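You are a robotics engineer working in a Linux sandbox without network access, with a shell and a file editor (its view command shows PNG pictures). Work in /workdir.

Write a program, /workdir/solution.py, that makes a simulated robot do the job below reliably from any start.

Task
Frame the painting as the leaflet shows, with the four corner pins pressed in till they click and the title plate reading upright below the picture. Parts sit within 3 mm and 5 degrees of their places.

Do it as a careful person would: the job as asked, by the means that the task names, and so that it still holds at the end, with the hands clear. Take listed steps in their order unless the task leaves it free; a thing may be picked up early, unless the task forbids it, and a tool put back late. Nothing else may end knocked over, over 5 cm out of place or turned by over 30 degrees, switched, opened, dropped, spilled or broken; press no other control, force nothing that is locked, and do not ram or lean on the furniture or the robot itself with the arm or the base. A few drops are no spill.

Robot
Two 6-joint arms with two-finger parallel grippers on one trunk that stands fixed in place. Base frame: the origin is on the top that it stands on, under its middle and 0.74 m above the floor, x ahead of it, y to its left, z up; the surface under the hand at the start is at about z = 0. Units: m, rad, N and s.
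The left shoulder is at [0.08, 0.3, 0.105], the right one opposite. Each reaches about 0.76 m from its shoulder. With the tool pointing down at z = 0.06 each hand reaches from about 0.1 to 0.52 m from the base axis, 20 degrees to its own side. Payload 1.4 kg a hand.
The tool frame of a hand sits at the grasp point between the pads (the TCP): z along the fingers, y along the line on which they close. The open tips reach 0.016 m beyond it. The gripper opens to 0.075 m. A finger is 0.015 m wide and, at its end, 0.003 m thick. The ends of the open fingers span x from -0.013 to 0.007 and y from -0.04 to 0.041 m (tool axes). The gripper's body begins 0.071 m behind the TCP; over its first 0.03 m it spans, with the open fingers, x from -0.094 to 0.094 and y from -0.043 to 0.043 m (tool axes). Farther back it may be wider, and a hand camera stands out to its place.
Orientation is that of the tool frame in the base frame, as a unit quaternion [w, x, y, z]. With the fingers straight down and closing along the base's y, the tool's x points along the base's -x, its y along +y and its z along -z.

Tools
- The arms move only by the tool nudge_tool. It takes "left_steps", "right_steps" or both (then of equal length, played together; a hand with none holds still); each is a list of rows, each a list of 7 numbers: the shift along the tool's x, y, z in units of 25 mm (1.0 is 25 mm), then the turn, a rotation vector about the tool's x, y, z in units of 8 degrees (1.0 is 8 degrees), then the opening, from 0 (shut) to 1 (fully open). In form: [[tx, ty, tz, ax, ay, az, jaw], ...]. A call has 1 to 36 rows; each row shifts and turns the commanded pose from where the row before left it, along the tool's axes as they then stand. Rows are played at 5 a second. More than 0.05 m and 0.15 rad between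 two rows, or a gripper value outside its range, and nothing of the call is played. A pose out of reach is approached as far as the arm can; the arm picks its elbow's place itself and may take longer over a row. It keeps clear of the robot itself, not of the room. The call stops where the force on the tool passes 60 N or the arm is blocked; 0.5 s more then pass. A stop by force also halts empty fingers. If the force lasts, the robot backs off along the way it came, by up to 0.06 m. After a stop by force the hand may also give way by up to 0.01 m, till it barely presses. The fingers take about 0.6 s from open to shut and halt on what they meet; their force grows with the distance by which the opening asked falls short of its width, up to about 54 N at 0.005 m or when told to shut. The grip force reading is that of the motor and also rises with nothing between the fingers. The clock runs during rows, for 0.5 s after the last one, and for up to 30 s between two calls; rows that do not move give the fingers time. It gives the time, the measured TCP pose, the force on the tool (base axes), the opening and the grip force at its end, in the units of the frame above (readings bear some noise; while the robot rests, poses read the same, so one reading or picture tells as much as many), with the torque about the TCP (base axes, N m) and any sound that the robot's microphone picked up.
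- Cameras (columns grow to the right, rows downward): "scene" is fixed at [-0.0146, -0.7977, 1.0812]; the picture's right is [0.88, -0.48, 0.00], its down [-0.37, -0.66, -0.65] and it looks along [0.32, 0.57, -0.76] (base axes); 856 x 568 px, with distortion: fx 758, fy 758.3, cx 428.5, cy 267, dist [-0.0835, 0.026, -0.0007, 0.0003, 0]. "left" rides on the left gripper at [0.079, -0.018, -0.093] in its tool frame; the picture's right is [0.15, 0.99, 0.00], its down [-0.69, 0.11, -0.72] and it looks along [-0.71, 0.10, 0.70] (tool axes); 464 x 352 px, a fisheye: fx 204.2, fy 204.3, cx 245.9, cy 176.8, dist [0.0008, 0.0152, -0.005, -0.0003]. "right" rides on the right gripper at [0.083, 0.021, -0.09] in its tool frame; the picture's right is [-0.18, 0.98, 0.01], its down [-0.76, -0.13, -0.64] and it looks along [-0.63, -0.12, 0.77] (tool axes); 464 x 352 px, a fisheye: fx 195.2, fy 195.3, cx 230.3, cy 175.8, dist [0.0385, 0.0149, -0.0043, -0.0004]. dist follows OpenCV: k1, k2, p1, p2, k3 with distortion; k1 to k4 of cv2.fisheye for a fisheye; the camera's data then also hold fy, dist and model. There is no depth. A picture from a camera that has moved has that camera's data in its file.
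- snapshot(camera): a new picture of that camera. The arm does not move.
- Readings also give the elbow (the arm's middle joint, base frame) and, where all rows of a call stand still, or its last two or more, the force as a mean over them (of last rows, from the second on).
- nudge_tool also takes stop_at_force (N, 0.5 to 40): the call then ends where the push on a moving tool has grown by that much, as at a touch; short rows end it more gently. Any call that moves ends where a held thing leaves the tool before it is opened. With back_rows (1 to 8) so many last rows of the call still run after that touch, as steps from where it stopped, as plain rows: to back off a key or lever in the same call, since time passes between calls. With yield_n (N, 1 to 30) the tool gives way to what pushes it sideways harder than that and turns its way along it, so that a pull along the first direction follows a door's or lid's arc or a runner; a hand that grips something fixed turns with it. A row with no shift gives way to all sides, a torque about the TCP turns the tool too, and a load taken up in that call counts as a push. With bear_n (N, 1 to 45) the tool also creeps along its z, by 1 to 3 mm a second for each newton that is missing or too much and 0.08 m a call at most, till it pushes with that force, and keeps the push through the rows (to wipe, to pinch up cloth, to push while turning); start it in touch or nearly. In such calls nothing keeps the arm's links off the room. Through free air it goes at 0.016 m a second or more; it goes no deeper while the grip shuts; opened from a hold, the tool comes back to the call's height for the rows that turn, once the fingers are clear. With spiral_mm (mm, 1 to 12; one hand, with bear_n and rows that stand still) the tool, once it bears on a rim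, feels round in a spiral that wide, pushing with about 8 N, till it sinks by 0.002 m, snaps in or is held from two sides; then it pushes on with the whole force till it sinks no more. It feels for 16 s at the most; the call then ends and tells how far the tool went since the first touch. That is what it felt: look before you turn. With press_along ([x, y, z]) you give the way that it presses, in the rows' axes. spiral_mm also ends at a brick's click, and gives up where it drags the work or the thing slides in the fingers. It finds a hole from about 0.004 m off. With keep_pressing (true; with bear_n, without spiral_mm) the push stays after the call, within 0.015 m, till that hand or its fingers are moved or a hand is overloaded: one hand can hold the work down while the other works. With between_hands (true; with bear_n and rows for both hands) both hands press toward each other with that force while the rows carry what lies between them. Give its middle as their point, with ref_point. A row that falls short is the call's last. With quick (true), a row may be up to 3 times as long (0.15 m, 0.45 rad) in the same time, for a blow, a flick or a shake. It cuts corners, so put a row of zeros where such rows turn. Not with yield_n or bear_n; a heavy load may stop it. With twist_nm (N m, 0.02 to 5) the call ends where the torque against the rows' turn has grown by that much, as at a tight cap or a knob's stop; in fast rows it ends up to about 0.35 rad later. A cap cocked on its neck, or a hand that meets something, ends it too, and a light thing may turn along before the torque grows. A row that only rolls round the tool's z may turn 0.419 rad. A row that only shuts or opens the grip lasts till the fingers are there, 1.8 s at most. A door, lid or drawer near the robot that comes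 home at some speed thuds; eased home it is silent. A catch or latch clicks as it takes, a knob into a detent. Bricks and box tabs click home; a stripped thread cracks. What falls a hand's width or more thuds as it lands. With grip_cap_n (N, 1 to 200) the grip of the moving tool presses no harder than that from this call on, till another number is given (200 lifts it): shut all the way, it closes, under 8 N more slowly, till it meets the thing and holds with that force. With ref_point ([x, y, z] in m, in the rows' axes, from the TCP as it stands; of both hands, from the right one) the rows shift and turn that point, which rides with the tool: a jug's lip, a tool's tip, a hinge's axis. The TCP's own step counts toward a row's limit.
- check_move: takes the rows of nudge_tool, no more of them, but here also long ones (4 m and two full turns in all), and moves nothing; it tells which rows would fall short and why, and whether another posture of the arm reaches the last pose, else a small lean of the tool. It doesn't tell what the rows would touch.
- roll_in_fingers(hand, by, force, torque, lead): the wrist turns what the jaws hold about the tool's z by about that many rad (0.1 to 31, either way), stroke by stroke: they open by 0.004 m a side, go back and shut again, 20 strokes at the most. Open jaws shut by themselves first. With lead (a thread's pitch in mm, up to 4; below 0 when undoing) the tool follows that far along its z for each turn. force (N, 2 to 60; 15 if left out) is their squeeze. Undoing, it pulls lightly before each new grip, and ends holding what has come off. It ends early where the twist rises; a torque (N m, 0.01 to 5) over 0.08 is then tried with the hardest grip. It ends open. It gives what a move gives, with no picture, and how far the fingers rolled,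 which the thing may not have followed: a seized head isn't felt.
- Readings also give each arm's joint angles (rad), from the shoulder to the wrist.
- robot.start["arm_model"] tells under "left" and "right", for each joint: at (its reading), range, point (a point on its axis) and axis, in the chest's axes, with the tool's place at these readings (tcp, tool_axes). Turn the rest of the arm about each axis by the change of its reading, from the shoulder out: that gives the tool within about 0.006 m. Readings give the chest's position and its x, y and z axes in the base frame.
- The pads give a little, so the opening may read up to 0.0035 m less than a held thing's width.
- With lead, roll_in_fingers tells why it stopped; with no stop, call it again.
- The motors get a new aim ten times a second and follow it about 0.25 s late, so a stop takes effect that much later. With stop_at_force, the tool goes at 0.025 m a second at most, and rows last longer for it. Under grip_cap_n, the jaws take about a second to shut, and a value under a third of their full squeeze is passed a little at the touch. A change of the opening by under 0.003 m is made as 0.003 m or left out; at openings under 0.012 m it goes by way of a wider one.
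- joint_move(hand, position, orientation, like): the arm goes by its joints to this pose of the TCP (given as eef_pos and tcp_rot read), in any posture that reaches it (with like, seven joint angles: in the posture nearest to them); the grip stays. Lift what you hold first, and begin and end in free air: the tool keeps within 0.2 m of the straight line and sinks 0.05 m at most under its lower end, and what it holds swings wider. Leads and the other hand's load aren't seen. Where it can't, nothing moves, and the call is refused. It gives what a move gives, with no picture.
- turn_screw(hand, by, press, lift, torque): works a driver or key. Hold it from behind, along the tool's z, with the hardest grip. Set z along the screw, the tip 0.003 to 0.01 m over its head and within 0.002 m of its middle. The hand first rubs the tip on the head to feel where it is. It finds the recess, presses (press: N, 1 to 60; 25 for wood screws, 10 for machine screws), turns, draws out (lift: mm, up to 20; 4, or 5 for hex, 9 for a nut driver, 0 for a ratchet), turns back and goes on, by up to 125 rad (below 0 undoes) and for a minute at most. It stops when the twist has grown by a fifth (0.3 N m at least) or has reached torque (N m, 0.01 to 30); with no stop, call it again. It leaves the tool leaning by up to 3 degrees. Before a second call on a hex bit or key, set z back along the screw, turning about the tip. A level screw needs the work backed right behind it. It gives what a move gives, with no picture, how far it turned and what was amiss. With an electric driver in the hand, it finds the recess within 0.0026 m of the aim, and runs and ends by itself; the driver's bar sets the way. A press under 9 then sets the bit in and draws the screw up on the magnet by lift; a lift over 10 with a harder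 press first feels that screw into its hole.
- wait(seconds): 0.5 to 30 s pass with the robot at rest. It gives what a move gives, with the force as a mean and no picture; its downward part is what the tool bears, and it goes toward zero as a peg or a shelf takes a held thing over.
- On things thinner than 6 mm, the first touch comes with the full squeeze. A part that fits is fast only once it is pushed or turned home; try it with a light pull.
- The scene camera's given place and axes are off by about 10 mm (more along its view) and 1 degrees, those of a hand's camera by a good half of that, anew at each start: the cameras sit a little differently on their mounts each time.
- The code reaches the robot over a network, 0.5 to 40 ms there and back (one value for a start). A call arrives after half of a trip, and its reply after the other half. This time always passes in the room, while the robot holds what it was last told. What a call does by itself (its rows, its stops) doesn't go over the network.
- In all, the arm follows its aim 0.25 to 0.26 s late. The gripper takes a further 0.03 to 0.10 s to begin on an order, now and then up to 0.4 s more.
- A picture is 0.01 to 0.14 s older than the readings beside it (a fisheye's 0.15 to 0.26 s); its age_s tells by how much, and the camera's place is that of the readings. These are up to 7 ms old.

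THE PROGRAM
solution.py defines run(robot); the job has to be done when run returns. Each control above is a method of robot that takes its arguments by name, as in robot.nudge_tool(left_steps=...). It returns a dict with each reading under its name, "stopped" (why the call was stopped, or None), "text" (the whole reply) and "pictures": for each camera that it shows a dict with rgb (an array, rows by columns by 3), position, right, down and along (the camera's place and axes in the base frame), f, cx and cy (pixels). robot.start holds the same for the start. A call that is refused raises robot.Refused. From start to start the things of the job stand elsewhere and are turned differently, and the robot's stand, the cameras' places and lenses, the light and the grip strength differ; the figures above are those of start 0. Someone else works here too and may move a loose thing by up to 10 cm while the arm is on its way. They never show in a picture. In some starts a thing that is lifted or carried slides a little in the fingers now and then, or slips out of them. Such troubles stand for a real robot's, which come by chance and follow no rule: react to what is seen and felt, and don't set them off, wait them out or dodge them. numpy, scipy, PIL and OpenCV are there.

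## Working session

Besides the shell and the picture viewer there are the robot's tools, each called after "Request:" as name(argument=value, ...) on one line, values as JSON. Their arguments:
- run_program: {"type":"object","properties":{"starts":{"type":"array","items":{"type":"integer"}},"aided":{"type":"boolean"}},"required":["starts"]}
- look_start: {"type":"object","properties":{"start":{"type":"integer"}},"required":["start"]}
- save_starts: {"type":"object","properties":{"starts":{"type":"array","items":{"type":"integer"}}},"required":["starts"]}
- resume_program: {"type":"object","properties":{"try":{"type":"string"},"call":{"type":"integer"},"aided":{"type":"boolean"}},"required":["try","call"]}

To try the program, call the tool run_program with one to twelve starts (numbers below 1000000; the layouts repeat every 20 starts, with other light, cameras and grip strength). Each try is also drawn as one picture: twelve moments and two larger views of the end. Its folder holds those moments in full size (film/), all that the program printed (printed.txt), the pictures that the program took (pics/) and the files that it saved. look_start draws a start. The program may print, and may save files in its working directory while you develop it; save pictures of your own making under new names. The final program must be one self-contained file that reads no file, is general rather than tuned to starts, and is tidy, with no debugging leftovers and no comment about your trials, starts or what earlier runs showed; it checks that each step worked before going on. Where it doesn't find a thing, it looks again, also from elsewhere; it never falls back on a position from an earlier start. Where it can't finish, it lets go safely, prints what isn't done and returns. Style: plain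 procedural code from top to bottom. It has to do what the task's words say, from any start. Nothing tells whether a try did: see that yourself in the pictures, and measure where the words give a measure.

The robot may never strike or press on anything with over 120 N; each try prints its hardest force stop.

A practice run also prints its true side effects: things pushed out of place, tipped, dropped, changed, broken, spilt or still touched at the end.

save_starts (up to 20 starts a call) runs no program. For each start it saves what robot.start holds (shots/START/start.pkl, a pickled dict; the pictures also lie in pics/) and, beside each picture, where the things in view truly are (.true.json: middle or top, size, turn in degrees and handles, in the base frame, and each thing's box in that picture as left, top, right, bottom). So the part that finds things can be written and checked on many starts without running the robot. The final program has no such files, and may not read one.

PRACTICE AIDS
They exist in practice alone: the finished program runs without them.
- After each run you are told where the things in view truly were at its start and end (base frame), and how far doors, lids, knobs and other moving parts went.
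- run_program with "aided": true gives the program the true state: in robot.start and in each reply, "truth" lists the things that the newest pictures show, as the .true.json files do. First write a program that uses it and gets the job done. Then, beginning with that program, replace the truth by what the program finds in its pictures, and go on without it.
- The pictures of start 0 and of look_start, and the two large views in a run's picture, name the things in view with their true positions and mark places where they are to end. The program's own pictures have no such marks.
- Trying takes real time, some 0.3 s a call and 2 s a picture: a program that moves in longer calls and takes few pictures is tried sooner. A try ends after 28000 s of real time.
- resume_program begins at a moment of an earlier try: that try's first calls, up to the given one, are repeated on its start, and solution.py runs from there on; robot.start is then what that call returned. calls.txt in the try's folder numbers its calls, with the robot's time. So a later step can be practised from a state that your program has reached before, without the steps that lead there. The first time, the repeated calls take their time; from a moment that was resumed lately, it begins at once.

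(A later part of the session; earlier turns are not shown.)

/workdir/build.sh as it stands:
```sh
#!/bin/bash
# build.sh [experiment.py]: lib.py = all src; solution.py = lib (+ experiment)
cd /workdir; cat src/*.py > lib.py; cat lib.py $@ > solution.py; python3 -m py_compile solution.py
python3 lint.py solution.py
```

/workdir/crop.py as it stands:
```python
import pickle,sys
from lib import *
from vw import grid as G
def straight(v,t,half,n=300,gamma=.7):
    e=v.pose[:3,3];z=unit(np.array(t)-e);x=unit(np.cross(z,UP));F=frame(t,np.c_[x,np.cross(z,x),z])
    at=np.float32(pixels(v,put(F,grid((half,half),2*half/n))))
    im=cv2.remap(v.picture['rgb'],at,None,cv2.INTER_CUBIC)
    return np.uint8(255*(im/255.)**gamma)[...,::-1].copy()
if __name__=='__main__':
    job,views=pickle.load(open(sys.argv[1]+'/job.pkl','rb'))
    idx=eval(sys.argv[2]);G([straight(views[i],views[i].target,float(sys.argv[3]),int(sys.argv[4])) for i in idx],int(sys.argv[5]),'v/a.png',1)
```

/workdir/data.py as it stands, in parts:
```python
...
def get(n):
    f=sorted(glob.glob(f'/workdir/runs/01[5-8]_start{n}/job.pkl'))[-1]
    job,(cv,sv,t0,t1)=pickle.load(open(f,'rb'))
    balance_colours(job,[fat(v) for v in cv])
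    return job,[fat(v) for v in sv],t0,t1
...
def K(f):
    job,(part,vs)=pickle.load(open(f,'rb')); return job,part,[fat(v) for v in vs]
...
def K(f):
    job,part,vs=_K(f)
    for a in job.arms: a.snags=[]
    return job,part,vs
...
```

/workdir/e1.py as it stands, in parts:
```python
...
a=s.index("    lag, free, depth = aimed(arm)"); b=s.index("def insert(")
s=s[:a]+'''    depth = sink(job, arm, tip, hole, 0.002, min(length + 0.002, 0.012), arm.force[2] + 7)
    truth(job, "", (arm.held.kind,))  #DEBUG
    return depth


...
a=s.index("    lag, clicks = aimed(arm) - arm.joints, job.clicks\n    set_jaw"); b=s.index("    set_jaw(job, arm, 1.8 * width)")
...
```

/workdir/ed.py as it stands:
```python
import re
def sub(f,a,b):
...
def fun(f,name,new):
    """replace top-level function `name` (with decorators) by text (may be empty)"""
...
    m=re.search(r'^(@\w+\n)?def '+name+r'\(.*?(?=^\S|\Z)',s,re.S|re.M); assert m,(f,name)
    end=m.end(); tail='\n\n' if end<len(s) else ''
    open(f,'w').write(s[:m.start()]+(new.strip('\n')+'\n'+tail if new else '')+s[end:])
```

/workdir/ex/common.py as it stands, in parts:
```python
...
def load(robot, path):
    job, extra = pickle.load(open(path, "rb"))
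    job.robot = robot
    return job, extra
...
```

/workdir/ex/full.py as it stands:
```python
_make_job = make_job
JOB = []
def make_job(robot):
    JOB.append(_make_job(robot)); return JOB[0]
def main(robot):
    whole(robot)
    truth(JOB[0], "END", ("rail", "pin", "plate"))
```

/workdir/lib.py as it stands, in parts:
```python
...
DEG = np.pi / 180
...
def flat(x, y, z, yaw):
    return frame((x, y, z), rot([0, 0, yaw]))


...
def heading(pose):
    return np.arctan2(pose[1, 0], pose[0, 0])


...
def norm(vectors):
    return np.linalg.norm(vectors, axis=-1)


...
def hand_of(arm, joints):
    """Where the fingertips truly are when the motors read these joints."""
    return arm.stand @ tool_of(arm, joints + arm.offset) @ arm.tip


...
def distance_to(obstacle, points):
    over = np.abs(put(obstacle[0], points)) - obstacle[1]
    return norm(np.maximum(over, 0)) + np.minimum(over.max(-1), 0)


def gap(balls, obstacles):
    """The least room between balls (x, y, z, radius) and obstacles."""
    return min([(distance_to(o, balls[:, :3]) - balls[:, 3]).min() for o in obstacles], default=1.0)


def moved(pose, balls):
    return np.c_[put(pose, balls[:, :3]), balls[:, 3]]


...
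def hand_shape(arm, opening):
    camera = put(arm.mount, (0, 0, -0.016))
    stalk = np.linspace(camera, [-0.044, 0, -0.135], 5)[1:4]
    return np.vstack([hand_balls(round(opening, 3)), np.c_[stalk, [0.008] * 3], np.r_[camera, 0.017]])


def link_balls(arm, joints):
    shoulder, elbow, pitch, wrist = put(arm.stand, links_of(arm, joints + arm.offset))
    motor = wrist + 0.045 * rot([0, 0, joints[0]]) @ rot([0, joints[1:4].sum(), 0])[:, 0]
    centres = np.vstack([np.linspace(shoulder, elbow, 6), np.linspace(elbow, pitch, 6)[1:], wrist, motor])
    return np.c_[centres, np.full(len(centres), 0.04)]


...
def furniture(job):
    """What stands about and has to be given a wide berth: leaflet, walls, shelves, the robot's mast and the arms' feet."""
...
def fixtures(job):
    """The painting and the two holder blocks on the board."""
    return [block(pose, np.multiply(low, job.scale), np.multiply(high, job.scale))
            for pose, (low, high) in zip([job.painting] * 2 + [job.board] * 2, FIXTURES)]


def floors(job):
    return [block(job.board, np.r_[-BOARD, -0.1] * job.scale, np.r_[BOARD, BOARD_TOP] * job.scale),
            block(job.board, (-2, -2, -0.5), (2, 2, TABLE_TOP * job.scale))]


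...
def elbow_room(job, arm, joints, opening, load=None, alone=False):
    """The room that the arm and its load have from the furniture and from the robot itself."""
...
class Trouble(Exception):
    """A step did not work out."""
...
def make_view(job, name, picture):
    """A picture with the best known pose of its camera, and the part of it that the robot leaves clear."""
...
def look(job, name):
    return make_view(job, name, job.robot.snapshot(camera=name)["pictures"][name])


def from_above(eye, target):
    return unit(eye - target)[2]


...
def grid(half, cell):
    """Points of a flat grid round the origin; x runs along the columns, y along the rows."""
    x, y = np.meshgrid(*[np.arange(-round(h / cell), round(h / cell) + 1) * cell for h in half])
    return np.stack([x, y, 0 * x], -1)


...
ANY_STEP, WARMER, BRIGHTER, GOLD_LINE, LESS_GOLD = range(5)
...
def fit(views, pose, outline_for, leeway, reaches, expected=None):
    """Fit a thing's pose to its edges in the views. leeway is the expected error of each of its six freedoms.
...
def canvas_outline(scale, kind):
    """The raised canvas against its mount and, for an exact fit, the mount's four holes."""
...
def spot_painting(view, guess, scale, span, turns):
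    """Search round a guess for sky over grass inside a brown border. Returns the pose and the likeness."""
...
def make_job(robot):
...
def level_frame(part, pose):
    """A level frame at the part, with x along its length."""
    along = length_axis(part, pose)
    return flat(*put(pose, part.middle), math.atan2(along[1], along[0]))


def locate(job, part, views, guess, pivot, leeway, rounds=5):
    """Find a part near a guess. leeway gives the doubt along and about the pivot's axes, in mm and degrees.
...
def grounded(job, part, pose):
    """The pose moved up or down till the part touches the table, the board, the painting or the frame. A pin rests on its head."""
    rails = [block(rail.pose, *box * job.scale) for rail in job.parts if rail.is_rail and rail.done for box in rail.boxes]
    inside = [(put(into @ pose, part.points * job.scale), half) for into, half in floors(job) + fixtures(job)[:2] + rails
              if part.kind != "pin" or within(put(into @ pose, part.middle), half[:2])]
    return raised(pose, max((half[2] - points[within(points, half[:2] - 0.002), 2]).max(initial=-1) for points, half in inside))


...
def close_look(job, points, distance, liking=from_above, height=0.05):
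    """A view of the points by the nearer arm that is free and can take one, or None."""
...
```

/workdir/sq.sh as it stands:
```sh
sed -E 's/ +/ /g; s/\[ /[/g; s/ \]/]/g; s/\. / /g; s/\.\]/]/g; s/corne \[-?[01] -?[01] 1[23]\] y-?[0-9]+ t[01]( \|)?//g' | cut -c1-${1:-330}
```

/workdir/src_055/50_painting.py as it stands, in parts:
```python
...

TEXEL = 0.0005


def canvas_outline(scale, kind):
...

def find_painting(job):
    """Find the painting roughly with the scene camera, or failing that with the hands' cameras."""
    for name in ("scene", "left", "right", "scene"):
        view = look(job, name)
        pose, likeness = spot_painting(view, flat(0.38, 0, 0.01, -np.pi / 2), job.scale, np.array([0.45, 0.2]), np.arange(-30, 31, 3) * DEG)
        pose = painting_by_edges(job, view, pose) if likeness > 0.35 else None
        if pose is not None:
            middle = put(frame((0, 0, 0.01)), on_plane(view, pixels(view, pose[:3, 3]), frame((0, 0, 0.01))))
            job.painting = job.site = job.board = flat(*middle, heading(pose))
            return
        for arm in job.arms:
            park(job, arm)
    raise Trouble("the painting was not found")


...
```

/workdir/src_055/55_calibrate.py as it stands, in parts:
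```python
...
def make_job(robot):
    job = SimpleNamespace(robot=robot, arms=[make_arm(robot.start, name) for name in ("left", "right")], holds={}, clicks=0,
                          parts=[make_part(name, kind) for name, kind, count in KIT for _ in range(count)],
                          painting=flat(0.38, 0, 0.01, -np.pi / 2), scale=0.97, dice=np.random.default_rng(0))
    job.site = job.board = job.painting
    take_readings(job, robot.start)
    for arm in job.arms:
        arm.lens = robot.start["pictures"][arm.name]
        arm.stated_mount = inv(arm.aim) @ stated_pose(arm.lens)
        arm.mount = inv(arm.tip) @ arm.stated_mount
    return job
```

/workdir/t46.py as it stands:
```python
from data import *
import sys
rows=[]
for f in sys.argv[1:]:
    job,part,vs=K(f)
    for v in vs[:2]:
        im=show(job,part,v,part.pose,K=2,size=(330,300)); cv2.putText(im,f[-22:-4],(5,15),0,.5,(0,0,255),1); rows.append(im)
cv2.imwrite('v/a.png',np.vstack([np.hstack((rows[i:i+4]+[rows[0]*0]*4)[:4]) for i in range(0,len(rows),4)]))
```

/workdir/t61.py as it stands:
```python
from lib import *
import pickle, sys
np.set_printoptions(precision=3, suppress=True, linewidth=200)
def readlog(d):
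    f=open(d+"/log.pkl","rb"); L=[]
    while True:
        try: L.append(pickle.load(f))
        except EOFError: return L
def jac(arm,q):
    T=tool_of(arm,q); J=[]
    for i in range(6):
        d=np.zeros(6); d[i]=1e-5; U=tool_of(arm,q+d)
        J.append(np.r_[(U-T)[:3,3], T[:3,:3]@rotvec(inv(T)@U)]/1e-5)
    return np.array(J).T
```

View /workdir/runs/061_start60/pics/007_scene.png

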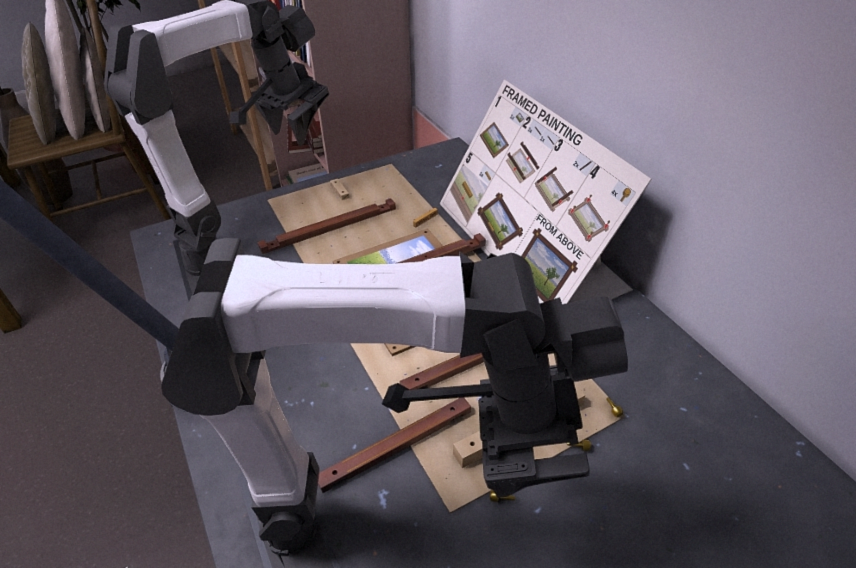

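```bash
cd /workdir && cat > t65.py <<'EOF'
from data import *
import lib,json,os
lib.say=lambda *a,**k:None
out=[]
for n in sorted(map(int,os.listdir("shots"))):
    st=pickle.load(open(f"shots/{n}/start.pkl","rb")); job=make_job(SimpleNamespace(start=st))
    view=make_view(job,"scene",st["pictures"]["scene"])
    T=json.load(open(f"shots/{n}/pics/000_scene.true.json")); T=T if isinstance(T,list) else T["things"]
    t=[x for x in T if "paint" in x["name"]]
    g,l=spot_painting(view, flat(0.38, 0, 0.01, -np.pi / 2), job.scale, np.array([0.45, 0.2]), np.arange(-30, 31, 3) * DEG)
    leeway = np.r_[[0.02] * 3, [4 * DEG] * 3]
    pose, _ = fit([view], g, canvas_outline(job.scale, WARMER), leeway, (14, 9, 5, 3))
    pose, share = fit([view], pose, canvas_outline(job.scale, ANY_STEP), leeway, (2, 1.5))
    c=t[0].get("centre") or t[0].get("middle") if t else None
    out.append((min(l/.35,share/.6),f"{n} l{l:.2f} s{share:.2f} {np.round((g[:2,3]-c[:2])*1000) if t else None} {heading(g)/DEG-t[0]['yaw'] if t else 0:.0f} {heading(pose)/DEG-t[0]['yaw'] if t else 0:.0f}"))
print(len(out)); print("\n".join(s for _,s in sorted(out)[:14]))
EOF
python3 t65.py
```

```text
60
60 l0.37 s0.27 [-7. -4.] 4 -0
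80 l0.46 s0.34 [ 1. -6.] -2 -5
23 l0.38 s0.37 [-15.  -1.] 0 1
120 l0.50 s0.46 [ 37. -26.] -2 -8
100 l0.56 s0.50 [-3. 24.] 1 -2
14 l0.70 s0.57 [38. 15.] 2 -1
3 l0.53 s0.57 [  2. -24.] 0 -1
21 l0.75 s0.62 [ 46. -24.] 0 0
29 l0.72 s0.65 [  1. -52.] 3 2
18 l0.51 s0.66 [  7. -16.] 0 -1
1000 l0.53 s0.66 [-12. -32.] 1 4
32 l0.58 s0.68 [-25. -21.] 0 8
9 l0.66 s0.68 [ 14. -37.] 0 1
0 l0.42 s0.68 [42. 22.] 1 -1
```

```bash
cd /workdir && python3 - <<'EOF'
from ed import *
fun("50_painting.py","find_painting",'''def find_painting(job):
    """Find the painting roughly with the scene camera or, where that leaves doubt, with the hands' cameras."""
    best, patch = 0.0, np.vstack([np.zeros(3), grid((0.15, 0.25), 0.05).reshape(-1, 3)])
    for y in (None, 0.06, -0.06, 0.3, -0.3):
        view = look(job, "scene") if y is None else close_look(job, patch + AHEAD[:3, 3] + (0, y, 0), 0.27, height=0.11)
        if view is not None:
            pose, likeness = spot_painting(view, AHEAD, job.scale, np.array([0.45, 0.2]), np.arange(-30, 31, 3) * DEG)
            if likeness > best:
                best, job.painting, job.site, job.board = likeness, pose, pose, pose
        if best > 0.5:
            break
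    if best < 0.35:
        raise Trouble("the painting was not found")
''')
sub("50_painting.py","TEXEL = 0.0005\n","TEXEL = 0.0005\nAHEAD = flat(0.38, 0, 0.01, -np.pi / 2)  # the middle of the arms' reach, where the search begins\n")
sub("55_calibrate.py","painting=flat(0.38, 0, 0.01, -np.pi / 2), scale=0.97, dice=np.random.default_rng(0))\n    job.site = job.board = job.painting\n","painting=AHEAD, site=AHEAD, board=AHEAD, scale=0.97, dice=np.random.default_rng(0))\n")
EOF
awk '/call 614/{f=1} f{print} /call 751/{exit}' runs/061_start41/out.txt | bash sq.sh 150 | head -40; ls runs/061_start41 | grep "^k0[3-4]" | tr '\n' ' '
```

```text
=== MARK set_pin call 614 t 1376.2 real 1227 cpu 172
 creep [0 0.6 -0] 4.6
plan corner pin [0.4 -0.047 -0.001] (7.5, True)
 not at its place corner pin 0.43
plan corner pin [0.399 -0.047 -0.001] (7.5, True)
 creep [-1.9 -13.5 0] 4.2
take corner pin right score 0.55 [-17.03 -1.6 13.14] [-0.12 0.01 -0.17] cost 7.5 [0.01 -0.59 -0.81]
 creep [-0.1 0.2 0] 4.7
plan corner pin [0.397 -0.047 -0.001] (7.7, True)
 not at its place corner pin 0.43
plan corner pin [0.399 -0.047 -0.001] (7.6, True)
 not at its place corner pin 0.42
plan corner pin [0.4 -0.047 -0.001] (7.5, True)
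 not at its place corner pin 0.45
plan corner pin [0.399 -0.047 -0.001] (7.5, True)
 not at its place corner pin 0.48
plan corner pin [0.401 -0.046 -0.001] (7.5, True)
 not at its place corner pin 0.45
plan corner pin [0.399 -0.047 -0.001] (7.5, True)
 not at its place corner pin 0.42
plan corner pin [0.399 -0.047 -0.001] (7.5, True)
 not at its place corner pin 0.41
plan corner pin [0.401 -0.045 -0.001] (7.5, True)
 not at its place corner pin 0.45
TROUBLE the corner pin could not be picked up
=== MARK set_pin call 751 t 1863.0 real 1672 cpu 357
k030_hand.pkl k031_sight.pkl k032_press.pkl k033_again.pkl k034_again.pkl k035_hand.pkl k036_again.pkl k037_again.pkl k038_again.pkl k039_hand.pkl k040_sight.pkl k041_press.pkl k042_again.pkl k043_again.pkl k044_again.pkl k045_again.pkl k046_again.pkl k047_again.pkl k048_again.pkl k049_again.pkl 
```

```bash
cd /workdir && python3 t46.py runs/061_start41/k04[3-9]* runs/061_start41/k050*; awk '/call 297/{f=1} f{print} /call 462/{exit}' runs/061_start29/out.txt | bash sq.sh 170 | head -40
```

```text
=== MARK build_frame call 297 t 668.5 real 554 cpu 97
 creep [0 0.1 0] 4.5
plan corner pin [0.394 0.205 -0.005] (5.6, True)
take corner pin right score 0.93 [-1.67 -0.15 -1.13] [-0.07 0.05 0.09] cost 5.6 [0.23 -0.59 -0.78]
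 down [-7.43 2.98 5.17] [-0.13 -1.53 1.02] 15 True opening 0.0388 0.016 [-7.43 2.98 5.17] [-0.13 -1.53 1.02]
 creep [-0.1 -0 0] 4.3
plan corner pin [0.394 0.203 -0.005] (6.9, True)
take corner pin right score 0.93 [-1 -2.15 -0.09] [0.95 -0.37 -1.31] cost 6.9 [0.21 -0.59 -0.78]
 down [-5.24 1.86 4.73] [0.17 -1.04 1.16] 12 True opening 0.0418 0.016 [-5.24 1.86 4.73] [0.17 -1.04 1.16]
 creep [-0 -0 0] 4.4
plan corner pin [0.396 0.205 -0.005] (8.4, True)
take corner pin right score 0.92 [-2.33 -0.54 -1.52] [0.25 -0.12 -0.34] cost 8.4 [0.22 -0.59 -0.78]
 down [-4.78 2.23 6.51] [-0.16 -1.56 1.12] 16 True opening 0.0418 0.016 [-4.78 2.23 6.51] [-0.16 -1.56 1.12]
 creep [-0.1 0 -0] 4.4
plan corner pin [0.477 -0.188 -0.005] (5.4, False)
take corner pin right score 0.89 [-1.4 0.32 -0.26] [-0 0.01 2.54] cost 5.4 [0 0 -1]
 down [-0.93 0.13 -0.23] [0.01 0.24 -0.03] -1 False opening 0.015 0.016 [-0.48 0.35 -0.54] [-0.06 0.09 -0.26]
 in hand 0.86 [-1.91 -0.17 -0.69] [-0.01 -1.37 0.18] 0.015
 creep [-0.1 0 0] 4.4
plan corner pin [0.499 -0.17 -0.004] (4.0, True)
take corner pin right score 0.85 [0.16 1.06 0.16] [1.26 -0.11 -1.73] cost 4.0 [-0.55 -0.22 -0.81]
 down [-3.18 0.11 1.85] [-0.56 -2.03 1.48] 16 True opening 0.0418 0.016 [-3.18 0.11 1.85] [-0.56 -2.03 1.48]
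 creep [-0.2 -0.7 -0] 4.9
plan corner pin [0.498 -0.17 -0.005] (5.5, True)
take corner pin right score 0.87 [0.78 -0.14 0.56] [0.24 -0.09 -0.33] cost 5.5 [-0.53 -0.24 -0.81]
 down [-4.24 0.02 1.29] [-0.61 -1.77 0.83] 12 True opening 0.0415 0.016 [-4.24 0.02 1.29] [-0.61 -1.77 0.83]
 creep [-0.2 0.2 0] 4.5
plan corner pin [0.5 -0.171 -0.005] (7.0, True)
take corner pin right score 0.82 [-0.27 1.41 -0.23] [0.59 0.01 -0.8] cost 7.0 [-0.55 -0.23 -0.8]
 down [-3.98 0.74 1.89] [-0.39 -1.42 0.7] 17 True opening 0.0415 0.016 [-3.98 0.74 1.89] [-0.39 -1.42 0.7]
 creep [0.3 -0.1 0] 4.5
plan corner pin [0.5 -0.17 -0.005] (8.5, True)
take corner pin right score 0.78 [-0.69 2.77 -0.55] [0.11 0.01 -0.14] cost 8.5 [-0.54 -0.24 -0.81]
 down [-3.38 -0.14 1.92] [-0.31 -1.63 1.09] 12 True opening 0.0415 0.016 [-3.38 -0.14 1.92] [-0.31 -1.63 1.09]
 creep [0 -0.1 0] 4.5
plan corner pin [0.5 -0.171 -0.005] (10.0, True)
 ! 443 {} stopped in row 3 (right hand): the force on the tool passed its limit at 63 N (the readings are from after the stop); the commanded pose is now the measured one
 poke right [-0.02 0.34 -0.94] [-0.04 0.94 0.34] [-16.8 -26.8 -0.8] [-8.2 0.3 22.1]
 creep [0.1 -0 -0] 4.4
plan corner pin [0.499 -0.172 -0.005] (4.1, True)
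```

View /workdir/v/a.png

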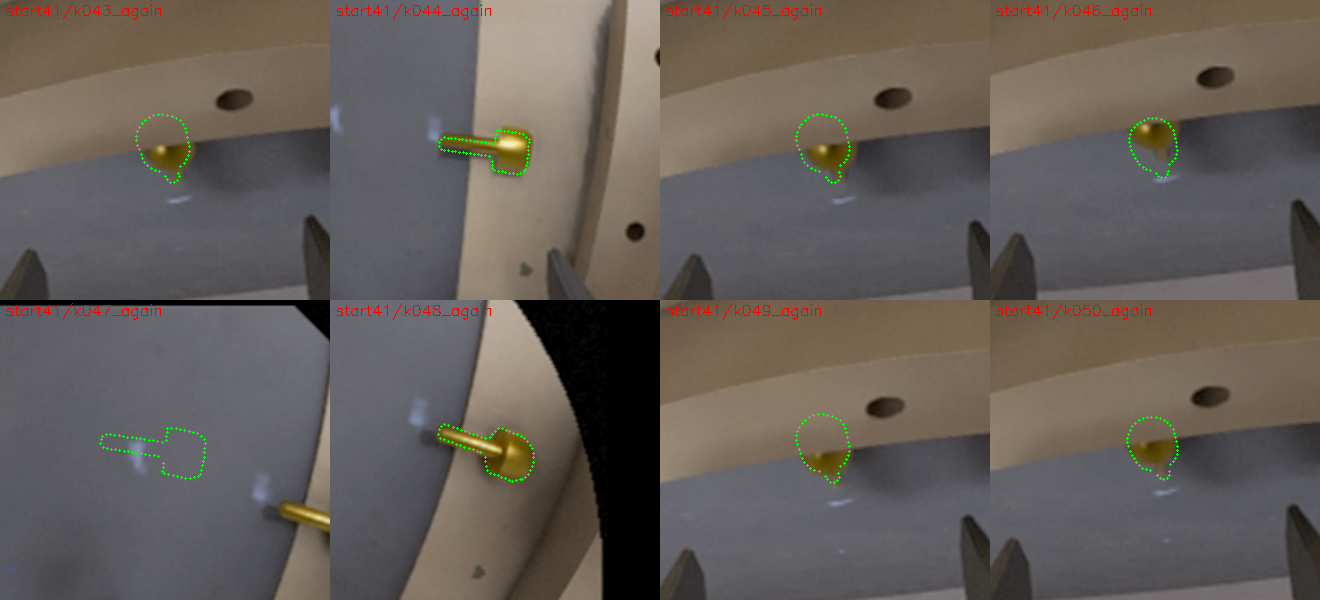

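```bash
cd /workdir && ./build.sh ex/common.py ex/full.py; cat > t66.py <<'EOF'
from t61 import *
job,_=pickle.load(open(sys.argv[1]+"/"+sys.argv[2],"rb"))
L=readlog(sys.argv[1]); a,b=int(sys.argv[3]),int(sys.argv[4])
np.set_printoptions(precision=2); last=-9
for n,name,aim,q,fm,f,m,st in L:
    if a<=n<=b and norm(fm)>12 and n>last+3:
        last=n
        arm=[x for x in job.arms if x.name==name][0]; h=hand_of(arm,q)
        sh=hand_shape(arm,.04); B=moved(h,sh); things=fixtures(job)+floors(job)+furniture(job)
        D=np.array([distance_to(o,B[:,:3])-B[:,3] for o in things])
        def near(sl): d=D[:,sl]; i,j=np.unravel_index(d.argmin(),d.shape); return f"{d.min()*1000:.0f}mm o{i} {(sh[sl][j]*1000).round()}"
        print(n,st[-3:],"q",q,"h",h[:3,3]*100,"F",fm.round(),"M",m,"lever",(np.cross(fm,m)/(fm@fm)*1000).round(),"x",h[:3,0],"| fingers",near(slice(0,-15)),"body",near(slice(-15,None)),"links",round(gap(link_balls(arm,q)[4:],things),3),round(elbow_room(job,arm,q,.04,alone=True),3))
print(job.painting[:3,3],job.board[:3,3],job.scale,[(a.offset/DEG,a.mount[:3,3]*1000) for a in job.arms])
EOF
python3 t66.py runs/061_start29 m462.pkl 297 462 | bash sq.sh 300; head -3 runs/061_start29/out.txt; grep -n "down" runs/061_start29/out.txt | bash sq.sh 70 | awk '{print $1,$3,$4,$5,$9,$10}' | tr '\n' ';'
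```

```text
311 ['lower', 'steer', 'shift'] q [0.05 0.87 1.03 -2.11 -0.66 1.55] h [56.74 -41.91 1.58] F [-4 1 15] M [1.55 0.6 0.1] lever [-38 100 -17] x [-0.11 -0.79 0.6] | fingers 10mm o4 [-73 32 -80 12] body 23mm o4 [-81 30 -105 14] links 0.021 0.021
324 ['lower', 'steer', 'shift'] q [0.05 0.87 1.02 -2.1 -0.64 1.55] h [56.73 -41.84 1.38] F [-6 0 12] M [1.33 0.49 0.07] lever [-32 90 -21] x [-0.11 -0.8 0.59] | fingers 9mm o5 [-1 22 -2 2] body 24mm o4 [-81 30 -105 14] links 0.022 0.022
339 ['lower', 'steer', 'shift'] q [0.06 0.87 1.01 -2.09 -0.66 1.54] h [56.69 -41.69 1.5] F [-0 1 16] M [1.88 0.7 0.04] lever [-42 114 -10] x [-0.12 -0.79 0.6] | fingers 10mm o4 [-73 32 -80 12] body 23mm o4 [-81 30 -105 14] links 0.019 0.019
380 ['lower', 'steer', 'shift'] q [-0.5 0.45 1.78 -1.77 -0.52 0.83] h [18.67 -50.91 0.71] F [0 -1 16] M [1 -1.53 -0.36] lever [95 62 3] x [-0.71 -0.35 0.62] | fingers 7mm o5 [-1 -22 -2 2] body 15mm o3 [-81 30 -105 14] links 0.056 0.099
394 ['lower', 'steer', 'shift'] q [-0.51 0.44 1.79 -1.78 -0.52 0.83] h [18.57 -51.01 0.71] F [4 5 12] M [-0.15 -0.3 0.2] lever [25 -14 -3] x [-0.71 -0.35 0.61] | fingers 8mm o5 [-1 -22 -2 2] body 16mm o3 [-81 30 -105 14] links 0.058 0.099
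407 ['lower', 'steer', 'shift'] q [-0.51 0.45 1.78 -1.77 -0.51 0.81] h [18.59 -50.98 0.75] F [5 5 10] M [-0.1 -0.17 0.13] lever [15 -11 -2] x [-0.72 -0.33 0.61] | fingers 8mm o5 [-1 -22 -2 2] body 18mm o3 [-81 30 -105 14] links 0.06 0.098
424 ['lower', 'steer', 'shift'] q [-0.5 0.45 1.78 -1.76 -0.51 0.82] h [18.64 -50.83 0.73] F [5 5 12] M [0.03 -0.4 0.11] lever [27 -1 -11] x [-0.71 -0.34 0.61] | fingers 8mm o5 [-1 -22 -2 2] body 15mm o3 [-81 30 -105 14] links 0.057 0.098
438 ['poke', 'slide', 'shift'] q [-1.43 -0.05 2.17 -2.04 0.23 -1.73] h [16.69 -50.35 -0.12] F [-28 5 37] M [-0.17 0.39 0] lever [-7 -3 -5] x [0.98 -0.01 0.22] | fingers -2mm o5 [-1 22 -2 2] body 68mm o5 [-81 30 -105 14] links 0.108 0.086
442 ['poke', 'slide', 'shift'] q [-1.4 -0.04 2.15 -2.02 0.19 -1.76] h [16.72 -50.37 -0.19] F [-34 4 48] M [-0.28 0.54 0.03] lever [-7 -4 -5] x [0.98 -0.02 0.18] | fingers -3mm o5 [-1 22 -2 2] body 71mm o5 [-81 30 -105 14] links 0.11 0.087
460 ['lower', 'steer', 'shift'] q [-0.51 0.45 1.79 -1.77 -0.52 0.84] h [18.47 -50.92 0.73] F [0 -0 16] M [0.9 -1.38 -0.29] lever [89 58 -1] x [-0.7 -0.36 0.62] | fingers 7mm o5 [-1 -22 -2 2] body 15mm o3 [-81 30 -105 14] links 0.056 0.1
[0.38 -0.01 0.01] [0.38 -0.02 0.01] 0.9876381578748467 [(array([-0.45, -0.07, -0.11, -0.57, 2.16, -2.63]), array([79.18, -16.72, -110.96])), (array([0.23, 0.34, -0.12, -1.73, -0.25, 0.68]), array([86.65, 17.26, -110.66]))]
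calibrated 20 0.9876 [0.3 0.5 0.6 0.4 0.5 0.6] [True, True]
=== MARK calibrate call 43 t 87.2 real 62 cpu 16
=== MARK find_all call 67 t 163.3 real 134 cpu 37
7: [-0.68 0.49 -0.48] 0 False;14: [0.82 -0.15 0.59] 2 False;20: [0.39 -1.07 3.18] 11 True;23: [-0.47 0.29 -0.52] 2 False;33: [0.02 -0.15 0.8] 1 False;35: [8 -12.2 18.8] -11 18.7];42: [0.36 -0.44 -0.42] 1 False;44: [-6.2 -12.6 19] -10 18.8];53: [-7.43 2.98 5.17] 15 True;57: [-5.24 1.86 4.73] 12 True;61: [-4.78 2.23 6.51] 16 True;65: [-0.93 0.13 -0.23] -1 False;70: [-3.18 0.11 1.85] 16 True;74: [-4.24 0.02 1.29] 12 True;78: [-3.98 0.74 1.89] 17 True;82: [-3.38 -0.14 1.92] 12 True;90: [-4.01 -0.58 1.98] 16 True;95: [-0.31 -1.19 0.18] 2 False;100: [-1.82 0.04 2.04] 12 True;104: [-2.18 0.78 0.87] 15 True;108: [-2.75 1.76 0.3] 15 False;120: [-0.09 0.29 0.07] 1 False;125: [-0.45 0.35 0.11] 1 False;136: [-3.53 0.37 1.37] 11 True;140: [-4.59 0.08 1.53] 14 True;144: [-4.18 0.29 2.4] 11 True;148: [-6.39 1.7 6.01] 11 True;155: [-1.03 0.07 0.48] 1 False;160: [0.86 0.26 1.07] 2 False;174: [-0.22 -0.7 0.4] 1 False;179: [-0.61 -0.23 1.32] 2 False;189: [1.08 0.37 0.02] 0 False;
```

```bash
cd /workdir && sed -n '19,21p;107,109p;135,150p' runs/061_start29/out.txt | grep -v creep | bash sq.sh 170; cat > t67.py <<'EOF'
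from data import *
import sys,lib
lib.say=lambda *a,**k:None
np.set_printoptions(precision=2)
for f in sorted(glob.glob(sys.argv[1]+"/k*again.pkl")):
    job,part,vs=K(f); v=vs[0]
    if part.kind!="pin" or part.score<.75: continue
    g=grounded(job,part,part.pose)
    p,s=locate(job,part,[v],g,level_frame(part,g),(6,6,8,.1,1,5),10)
    print(f[-14:-10],v.joints,"dz %.1f"%((p-g)[2,3]*1000),round(s,2),"up %.2f"%from_above(v.pose[:3,3],g[:3,3]),end="\n")
EOF
python3 t67.py runs/061_start29 | bash sq.sh | awk 'NR%3==0' | head -30
```

```text
take long rail left score 0.85 [6.11 1.36 -0.92] [0.04 -0.01 0.28] cost 2.8 [0.15 -0.03 -0.99]
 down [0.39 -1.07 3.18] [0.28 0.15 -0.24] 11 True opening 0.0466 0.0237 [0.39 -1.07 3.18] [0.28 0.15 -0.24]
plan long rail [-0.319 -0.017 -0.009] (4.4, True)
take corner pin right score 0.93 [0.98 -0.72 0.76] [0.06 -0.09 -0.08] cost 7.0 [0.34 0.48 -0.81]
 down [-2.75 1.76 0.3] [-0.42 -1.35 -0.53] 15 False opening 0.0153 0.016 [-4.36 1.86 -0.32] [-0.34 -1.49 -0.39]
 in hand 0.84 [2.92 0.18 0.63] [-0 -0.17 0.03] 0.0153
take corner pin right score 0.82 [-0.74 1.8 -0.55] [0.66 -0.06 -0.91] cost 5.5 [-0.53 -0.24 -0.81]
 down [-3.53 0.37 1.37] [-0.84 -1.95 1.17] 11 True opening 0.0418 0.016 [-3.53 0.37 1.37] [-0.84 -1.95 1.17]
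plan corner pin [0.499 -0.174 -0.005] (7.1, True)
take corner pin right score 0.9 [-0.23 0.58 -0.09] [0.34 -0.07 -0.48] cost 7.1 [-0.53 -0.25 -0.81]
 down [-4.59 0.08 1.53] [-0.24 -2.22 1.35] 14 True opening 0.0415 0.016 [-4.59 0.08 1.53] [-0.24 -2.22 1.35]
plan corner pin [0.499 -0.173 -0.005] (8.6, True)
take corner pin right score 0.86 [0.08 0.12 0.07] [0.15 -0.06 -0.21] cost 8.6 [-0.53 -0.25 -0.81]
 down [-4.18 0.29 2.4] [-0.12 -1.87 1.05] 11 True opening 0.0415 0.016 [-4.18 0.29 2.4] [-0.12 -1.87 1.05]
plan corner pin [0.397 0.204 -0.004] (10.2, True)
take corner pin right score 0.93 [-1.36 -0.17 -1.03] [-0.46 0.27 0.62] cost 10.2 [0.24 -0.58 -0.78]
 down [-6.39 1.7 6.01] [-0.21 -1.28 0.59] 11 True opening 0.0418 0.016 [-6.39 1.7 6.01] [-0.21 -1.28 0.59]
plan corner pin [0.396 0.203 -0.005] (11.5, True)
k003 [-0 0.72 0.97 -2.26 -0.31 1.34] dz -0.9 0.93 up 0.95
k006 [0.2 0.18 1.58 -1.63 -0.24 -0.61] dz -3.8 0.92 up 0.99
k033 [-0.32 0.77 0.78 -2.15 -0.11 -0.92] dz 2.9 0.92 up 0.89
k036 [-0.07 0.82 0.62 -1.56 0.11 1.73] dz 0.7 0.93 up 0.96
k039 [-0.33 0.7 0.86 -2.16 -0.28 -1.23] dz 4.3 0.92 up 0.93
k042 [-0.61 -0.03 1.8 -1.78 0.03 1.1] dz 0.5 0.92 up 0.99
k046 [-0.75 0.12 1.66 -2 -0.27 0.39] dz 2.2 0.88 up 0.98
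k049 [-0.97 0.25 1.46 -1.67 0.37 0.65] dz -0.1 0.91 up 0.97
k052 [-0.89 0.21 1.55 -1.86 0.1 0.2] dz 3.4 0.93 up 0.96
k055 [-0.91 0.24 1.54 -1.86 -0.38 0.04] dz 4.0 0.89 up 0.98
k058 [-1.4 -0.02 1.92 -2.3 0.55 -0.29] dz -2.0 0.8 up 0.95
k061 [-0.52 0.37 1.74 -1.67 -0.48 0.81] dz 2.7 0.82 up 0.99
k066 [-1.24 -0.33 2.13 -2.18 0.35 -0.4] dz 3.6 0.92 up 0.95
k069 [-1.53 -0.13 2.01 -2.02 0.55 -0.56] dz -3.9 0.93 up 1.00
k072 [-1.4 -0.42 2.14 -1.96 -0.1 -1.16] dz 2.0 0.92 up 0.98
k079 [0.17 -0.17 2.01 -1.82 0.02 1.16] dz -2.6 0.92 up 0.87
k083 [-1.14 0.3 1.56 -2.12 -0.6 -1.04] dz 1.8 0.9 up 0.50
k089 [-0.52 0.37 1.73 -1.67 -0.48 0.82] dz 0.5 0.8 up 0.99
k092 [-0.52 0.36 1.74 -1.68 -0.48 0.83] dz -1.8 0.88 up 0.99
k095 [-0.51 0.37 1.73 -1.67 -0.48 0.82] dz 1.3 0.85 up 0.99
k098 [0.05 0.8 1.01 -2.06 -0.61 1.56] dz 2.6 0.93 up 0.95
k101 [-0.45 0.44 1.6 -2.98 0.1 -1.37] dz 0.7 0.46 up 0.93
k105 [0.97 0.42 1.25 -1.64 -0.14 0.19] dz 3.8 0.92 up 0.97
k111 [-0.66 -0.04 1.83 -2.07 -0.05 0.94] dz -0.0 0.76 up 0.99
k114 [-1.14 0.37 1.37 -1.53 -0.29 -0.46] dz 4.5 0.93 up 0.99
k118 [0.68 -0.11 1.9 -1.5 -0.44 -1.35] dz -1.5 0.91 up 0.89
```

```bash
cd /workdir && wc -l src/* && cat build.sh && cat ex/common.py ex/full.py && cat st.sh sq.sh ed.py
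```

```text
    40 src/00_head.py
   172 src/10_geometry.py
   110 src/20_room.py
   169 src/30_motion.py
   255 src/40_vision.py
   147 src/50_painting.py
   132 src/55_calibrate.py
   140 src/58_parts.py
    91 src/59_holes.py
   152 src/60_survey.py
   136 src/62_looks.py
   164 src/70_grasps.py
   235 src/72_handling.py
   188 src/80_rails.py
   235 src/84_pins.py
    49 src/90_run.py
  2415 total
#!/bin/bash
# build.sh [experiment.py]: lib.py = all src; solution.py = lib (+ experiment)
cd /workdir; cat src/*.py > lib.py; cat lib.py $@ > solution.py; python3 -m py_compile solution.py
python3 lint.py solution.py


import pickle, time, traceback
whole = run
np.set_printoptions(legacy="1.25", precision=4, suppress=True, linewidth=200)
OUT = open("out.txt", "w")
def say(*a, **k):
    print(*a, file=OUT, flush=True, **k)
def save(job, name, extra=None):
    r = job.robot; job.robot = None
    pickle.dump((job, extra), open(name, "wb"))
    job.robot = r
def load(robot, path):
    job, extra = pickle.load(open(path, "rb"))
    job.robot = robot
    return job, extra
def slim(view):
    v = SimpleNamespace(**vars(view)); v.rgb = None; v.log = None
    return v
def run(robot):
    try:
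        main(robot)
    except Exception:
        say(traceback.format_exc())
def eye_posture(job, arm, eye, target, floor=0.04, room=0.01, tries=600, spread=0.5):
    rng = np.random.default_rng(0); best = None
    for _ in range(tries):
        z = unit(np.array(target, float) - eye); x = unit(np.cross(z, rng.normal(size=3)))
        off = rng.uniform([-spread, -spread], [0.1, spread])
        cam = frame(eye, np.c_[x, np.cross(z, x), z]) @ turn(*off)
        h = cam @ inv(arm.mount); j = joints_for(arm, h)
        if slack(arm, j) < 0.06: continue
        if gap(moved(h, hand_shape(arm, arm.jaw)), floors(job)) < floor or elbow_room(job, arm, j, arm.jaw) < room: continue
        c = norm(off + [0.2, 0]) + 0.1 * np.abs(j - arm.joints).max()
        if best is None or c < best[0]: best = c, j
    return None if best is None else best[1]
def peek(job, arm, eye, target, **k):
    j = eye_posture(job, arm, np.array(eye, float), target, **k)
    if j is None: say("no posture", eye); return None
    try: travel(job, arm, j)
    except Trouble as t: say(t); return None
    return look(job, arm.name)
def tell(job, name):
    for t in job.robot.snapshot(camera="scene")["truth"]:
        if name in t["name"]: say("   truth", t["name"], t["centre"], put(inv(job.painting), t["centre"]) * 1000, t["yaw"], t["tilt"])
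def fat(v):
    v.rgb = np.float32(v.picture['rgb'] / getattr(v.arm, 'cast', 1)); v.log = np.log(v.rgb + 10); return v
def mm(off):
    return f"{np.round(off[:3, 3] * 1000, 2)} {np.round(rotvec(off) / DEG, 2)}"
def survey(job, arm, tag):
    s = job.scale
    pts = np.vstack([job.painting[:3, 3], put(job.painting, grid(MOUNT * s + 0.02, 0.04).reshape(-1, 3))])
    park(job, other(job, arm)); vs = []
    for k in (-1, 1):
        v = go_and_look(job, arm, pts, 0.21, liking=lambda eye, t: unit(eye - t) @ unit(job.painting[:3, :3] @ (0.4 * k, 0, 1)), height=0.06)
        (anchor if vs else follow_painting)(job, v); vs.append(v)
    for p in job.parts:
        if p.seat is None or not p.is_rail: continue
        g = job.painting @ p.seat
        R = [locate(job, p, vs, raised(g, h), g, (3, 3, 2, 1, 1.5, 1), 10) for h in ((0, .009, .018) if p.kind == "short" else (0,))]
        p.pose, sc = max(R, key=lambda r: r[1])
        say(tag, p.kind, round(sc, 2), [((put(inv(job.painting) @ p.pose, (k * p.span * s, 0, 0)) - put(p.seat, (k * p.span * s, 0, 0))) * 1000).round(1) for k in (-1, 1)])
    return vs
def fixjob(job):
    for arm in job.arms:
        a = make_arm(pickle.load(open("/workdir/shots/2/start.pkl", "rb")), arm.name); arm.zero, arm.sense = a.zero, a.sense
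def truth(job, tag, names=("rail",)):
    if "truth" not in job.robot.start: return say()
    T = job.robot.snapshot(camera="scene").get("truth")
    if T is None: return
    p = [t for t in T if "paint" in t["name"]]
    if not p: return
    P = flat(*p[0]["centre"][:2], p[0]["foot_top_z"][1] - .0036, heading(job.painting))
    out = []
    for t in T:
        c = put(inv(P), t["centre"]) * 1000
        if any(n in t["name"] for n in names) and abs(c[0]) < 160 and abs(c[1]) < 130:
            c[:2] -= np.where(abs(c[:2]) > 60, np.sign(c[:2]) * CORNER * job.scale * 1000, 0)
            out.append(f"{t['name'][:5]} {c.round(0)} y{wrapped(t['yaw'] - p[0]['yaw'], 90):.0f} t{t['tilt']}")
    say("   T", tag, "paint", ((P - job.painting)[:3, 3] * 1000).round(0), " | ".join(out))
KEPT = [0]
def keep(tag, job, part, views):
    views = views if isinstance(views, list) else [views]
    KEPT[0] += 1
    h = job.holds; job.holds = {}
    save(job, f"k{KEPT[0]:03d}_{tag}.pkl", (part, [slim(v) for v in views])); job.holds = h
def mark(job, name):
    h = job.holds; job.holds = {}; save(job, f"m{job.robot.n}.pkl"); job.holds = h
    say("=== MARK", name, "call", job.robot.n, "t", job.robot.t, "real", round(time.time() - T0), "cpu", round(time.process_time()))
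T0 = time.time()
class Counting:
    def __init__(self, robot, n): self.r, self.n, self.t, self.start, self.Refused = robot, n, 0, robot.start, robot.Refused
    def nudge_tool(self, **k):
        self.n += 1; r = self.r.nudge_tool(**k); self.t = r["time_s"]
        odd = {k: v for k, v in r.items() if "hear" in k or "reach" in k}
        if odd or r["stopped"]: say("   !", self.n, odd, r["stopped"])
        return r
    def snapshot(self, **k): self.n += 1; return self.r.snapshot(**k)
def run(robot):
    try:
        main(Counting(robot, globals().get("CALL", 0)))
    except Exception:
        say(traceback.format_exc())
def renew(job):
    """bring an old pickled job up to date"""
    job.holds = {}
    for a in job.arms: a.snags = getattr(a, "snags", [])
    for p in job.parts: p.tries = getattr(p, "tries", 0)
    for p in job.parts:
        q = make_part(p.name, p.kind)
        for k in ("solids", "boxes", "points", "middle"):
            if hasattr(q, k): setattr(p, k, getattr(q, k))
    return job
_renew = renew
def renew(job):
    for a in job.arms: a.tips_seen = getattr(a, "tips_seen", None)
    return _renew(job)
_renew2 = renew
def renew(job):
    job.site = getattr(job, "site", job.board); job.time = getattr(job, "time", 0.0)
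    for p in job.parts: p.missed, p.creep, p.time = getattr(p, "missed", []), getattr(p, "creep", np.zeros(3)), getattr(p, "time", 0.0)
    return _renew2(job)
_play = play
LOGF = open("log.pkl", "wb")
def play(job, arm, path, jaw=None):
    r = _play(job, arm, path, jaw)
    pickle.dump((job.robot.n, arm.name, aimed(arm), arm.joints.copy(), arm.force.copy(), np.array(r[arm.name + "_wrist_force"]), np.array(r[arm.name + "_moment"]), [f.name for f in traceback.extract_stack()[-5:-1]]), LOGF); LOGF.flush()
    return r
_renew3 = renew
def renew(job):
    for p in job.parts: p.restless = getattr(p, "restless", False)
    return _renew3(job)
_make_job = make_job
JOB = []
def make_job(robot):
    JOB.append(_make_job(robot)); return JOB[0]
def main(robot):
    whole(robot)
    truth(JOB[0], "END", ("rail", "pin", "plate"))
for d in runs/$1_start*; do echo "== ${d#runs/}"; grep -E "MARK|TROUBLE|! [0-9]+ .*(stopped|thud|reach)|Error" $d/out.txt | sed -E 's/^.*(! [0-9]+ )/\1/; s/=== MARK ([a-z_]{1,7})[a-z_]* call ([0-9]+) t ([0-9]+).*real ([0-9]+).*/\1@\2/; s/stopped in row [0-9]+ //; s/; the commanded.*//; s/TROUBLE (the|a) /T:/; s/\{\} //' | cut -c1-90 | uniq | tr '\n' ';'; echo; grep MARK $d/out.txt | tail -1 | sed 's/.* t /t /'; grep "T END" $d/out.txt | bash sq.sh 400 | sed 's/corne //g'; cat $d/printed.txt; done
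sed -E 's/ +/ /g; s/\[ /[/g; s/ \]/]/g; s/\. / /g; s/\.\]/]/g; s/corne \[-?[01] -?[01] 1[23]\] y-?[0-9]+ t[01]( \|)?//g' | cut -c1-${1:-330}
import re
def sub(f,a,b):
    f='src/'+f.replace('src/',''); s=open(f).read(); assert s.count(a)==1,(f,a,s.count(a)); open(f,'w').write(s.replace(a,b))
def fun(f,name,new):
    """replace top-level function `name` (with decorators) by text (may be empty)"""
    f='src/'+f.replace('src/',''); s=open(f).read()
    m=re.search(r'^(@\w+\n)?def '+name+r'\(.*?(?=^\S|\Z)',s,re.S|re.M); assert m,(f,name)
    end=m.end(); tail='\n\n' if end<len(s) else ''
    open(f,'w').write(s[:m.start()]+(new.strip('\n')+'\n'+tail if new else '')+s[end:])
```

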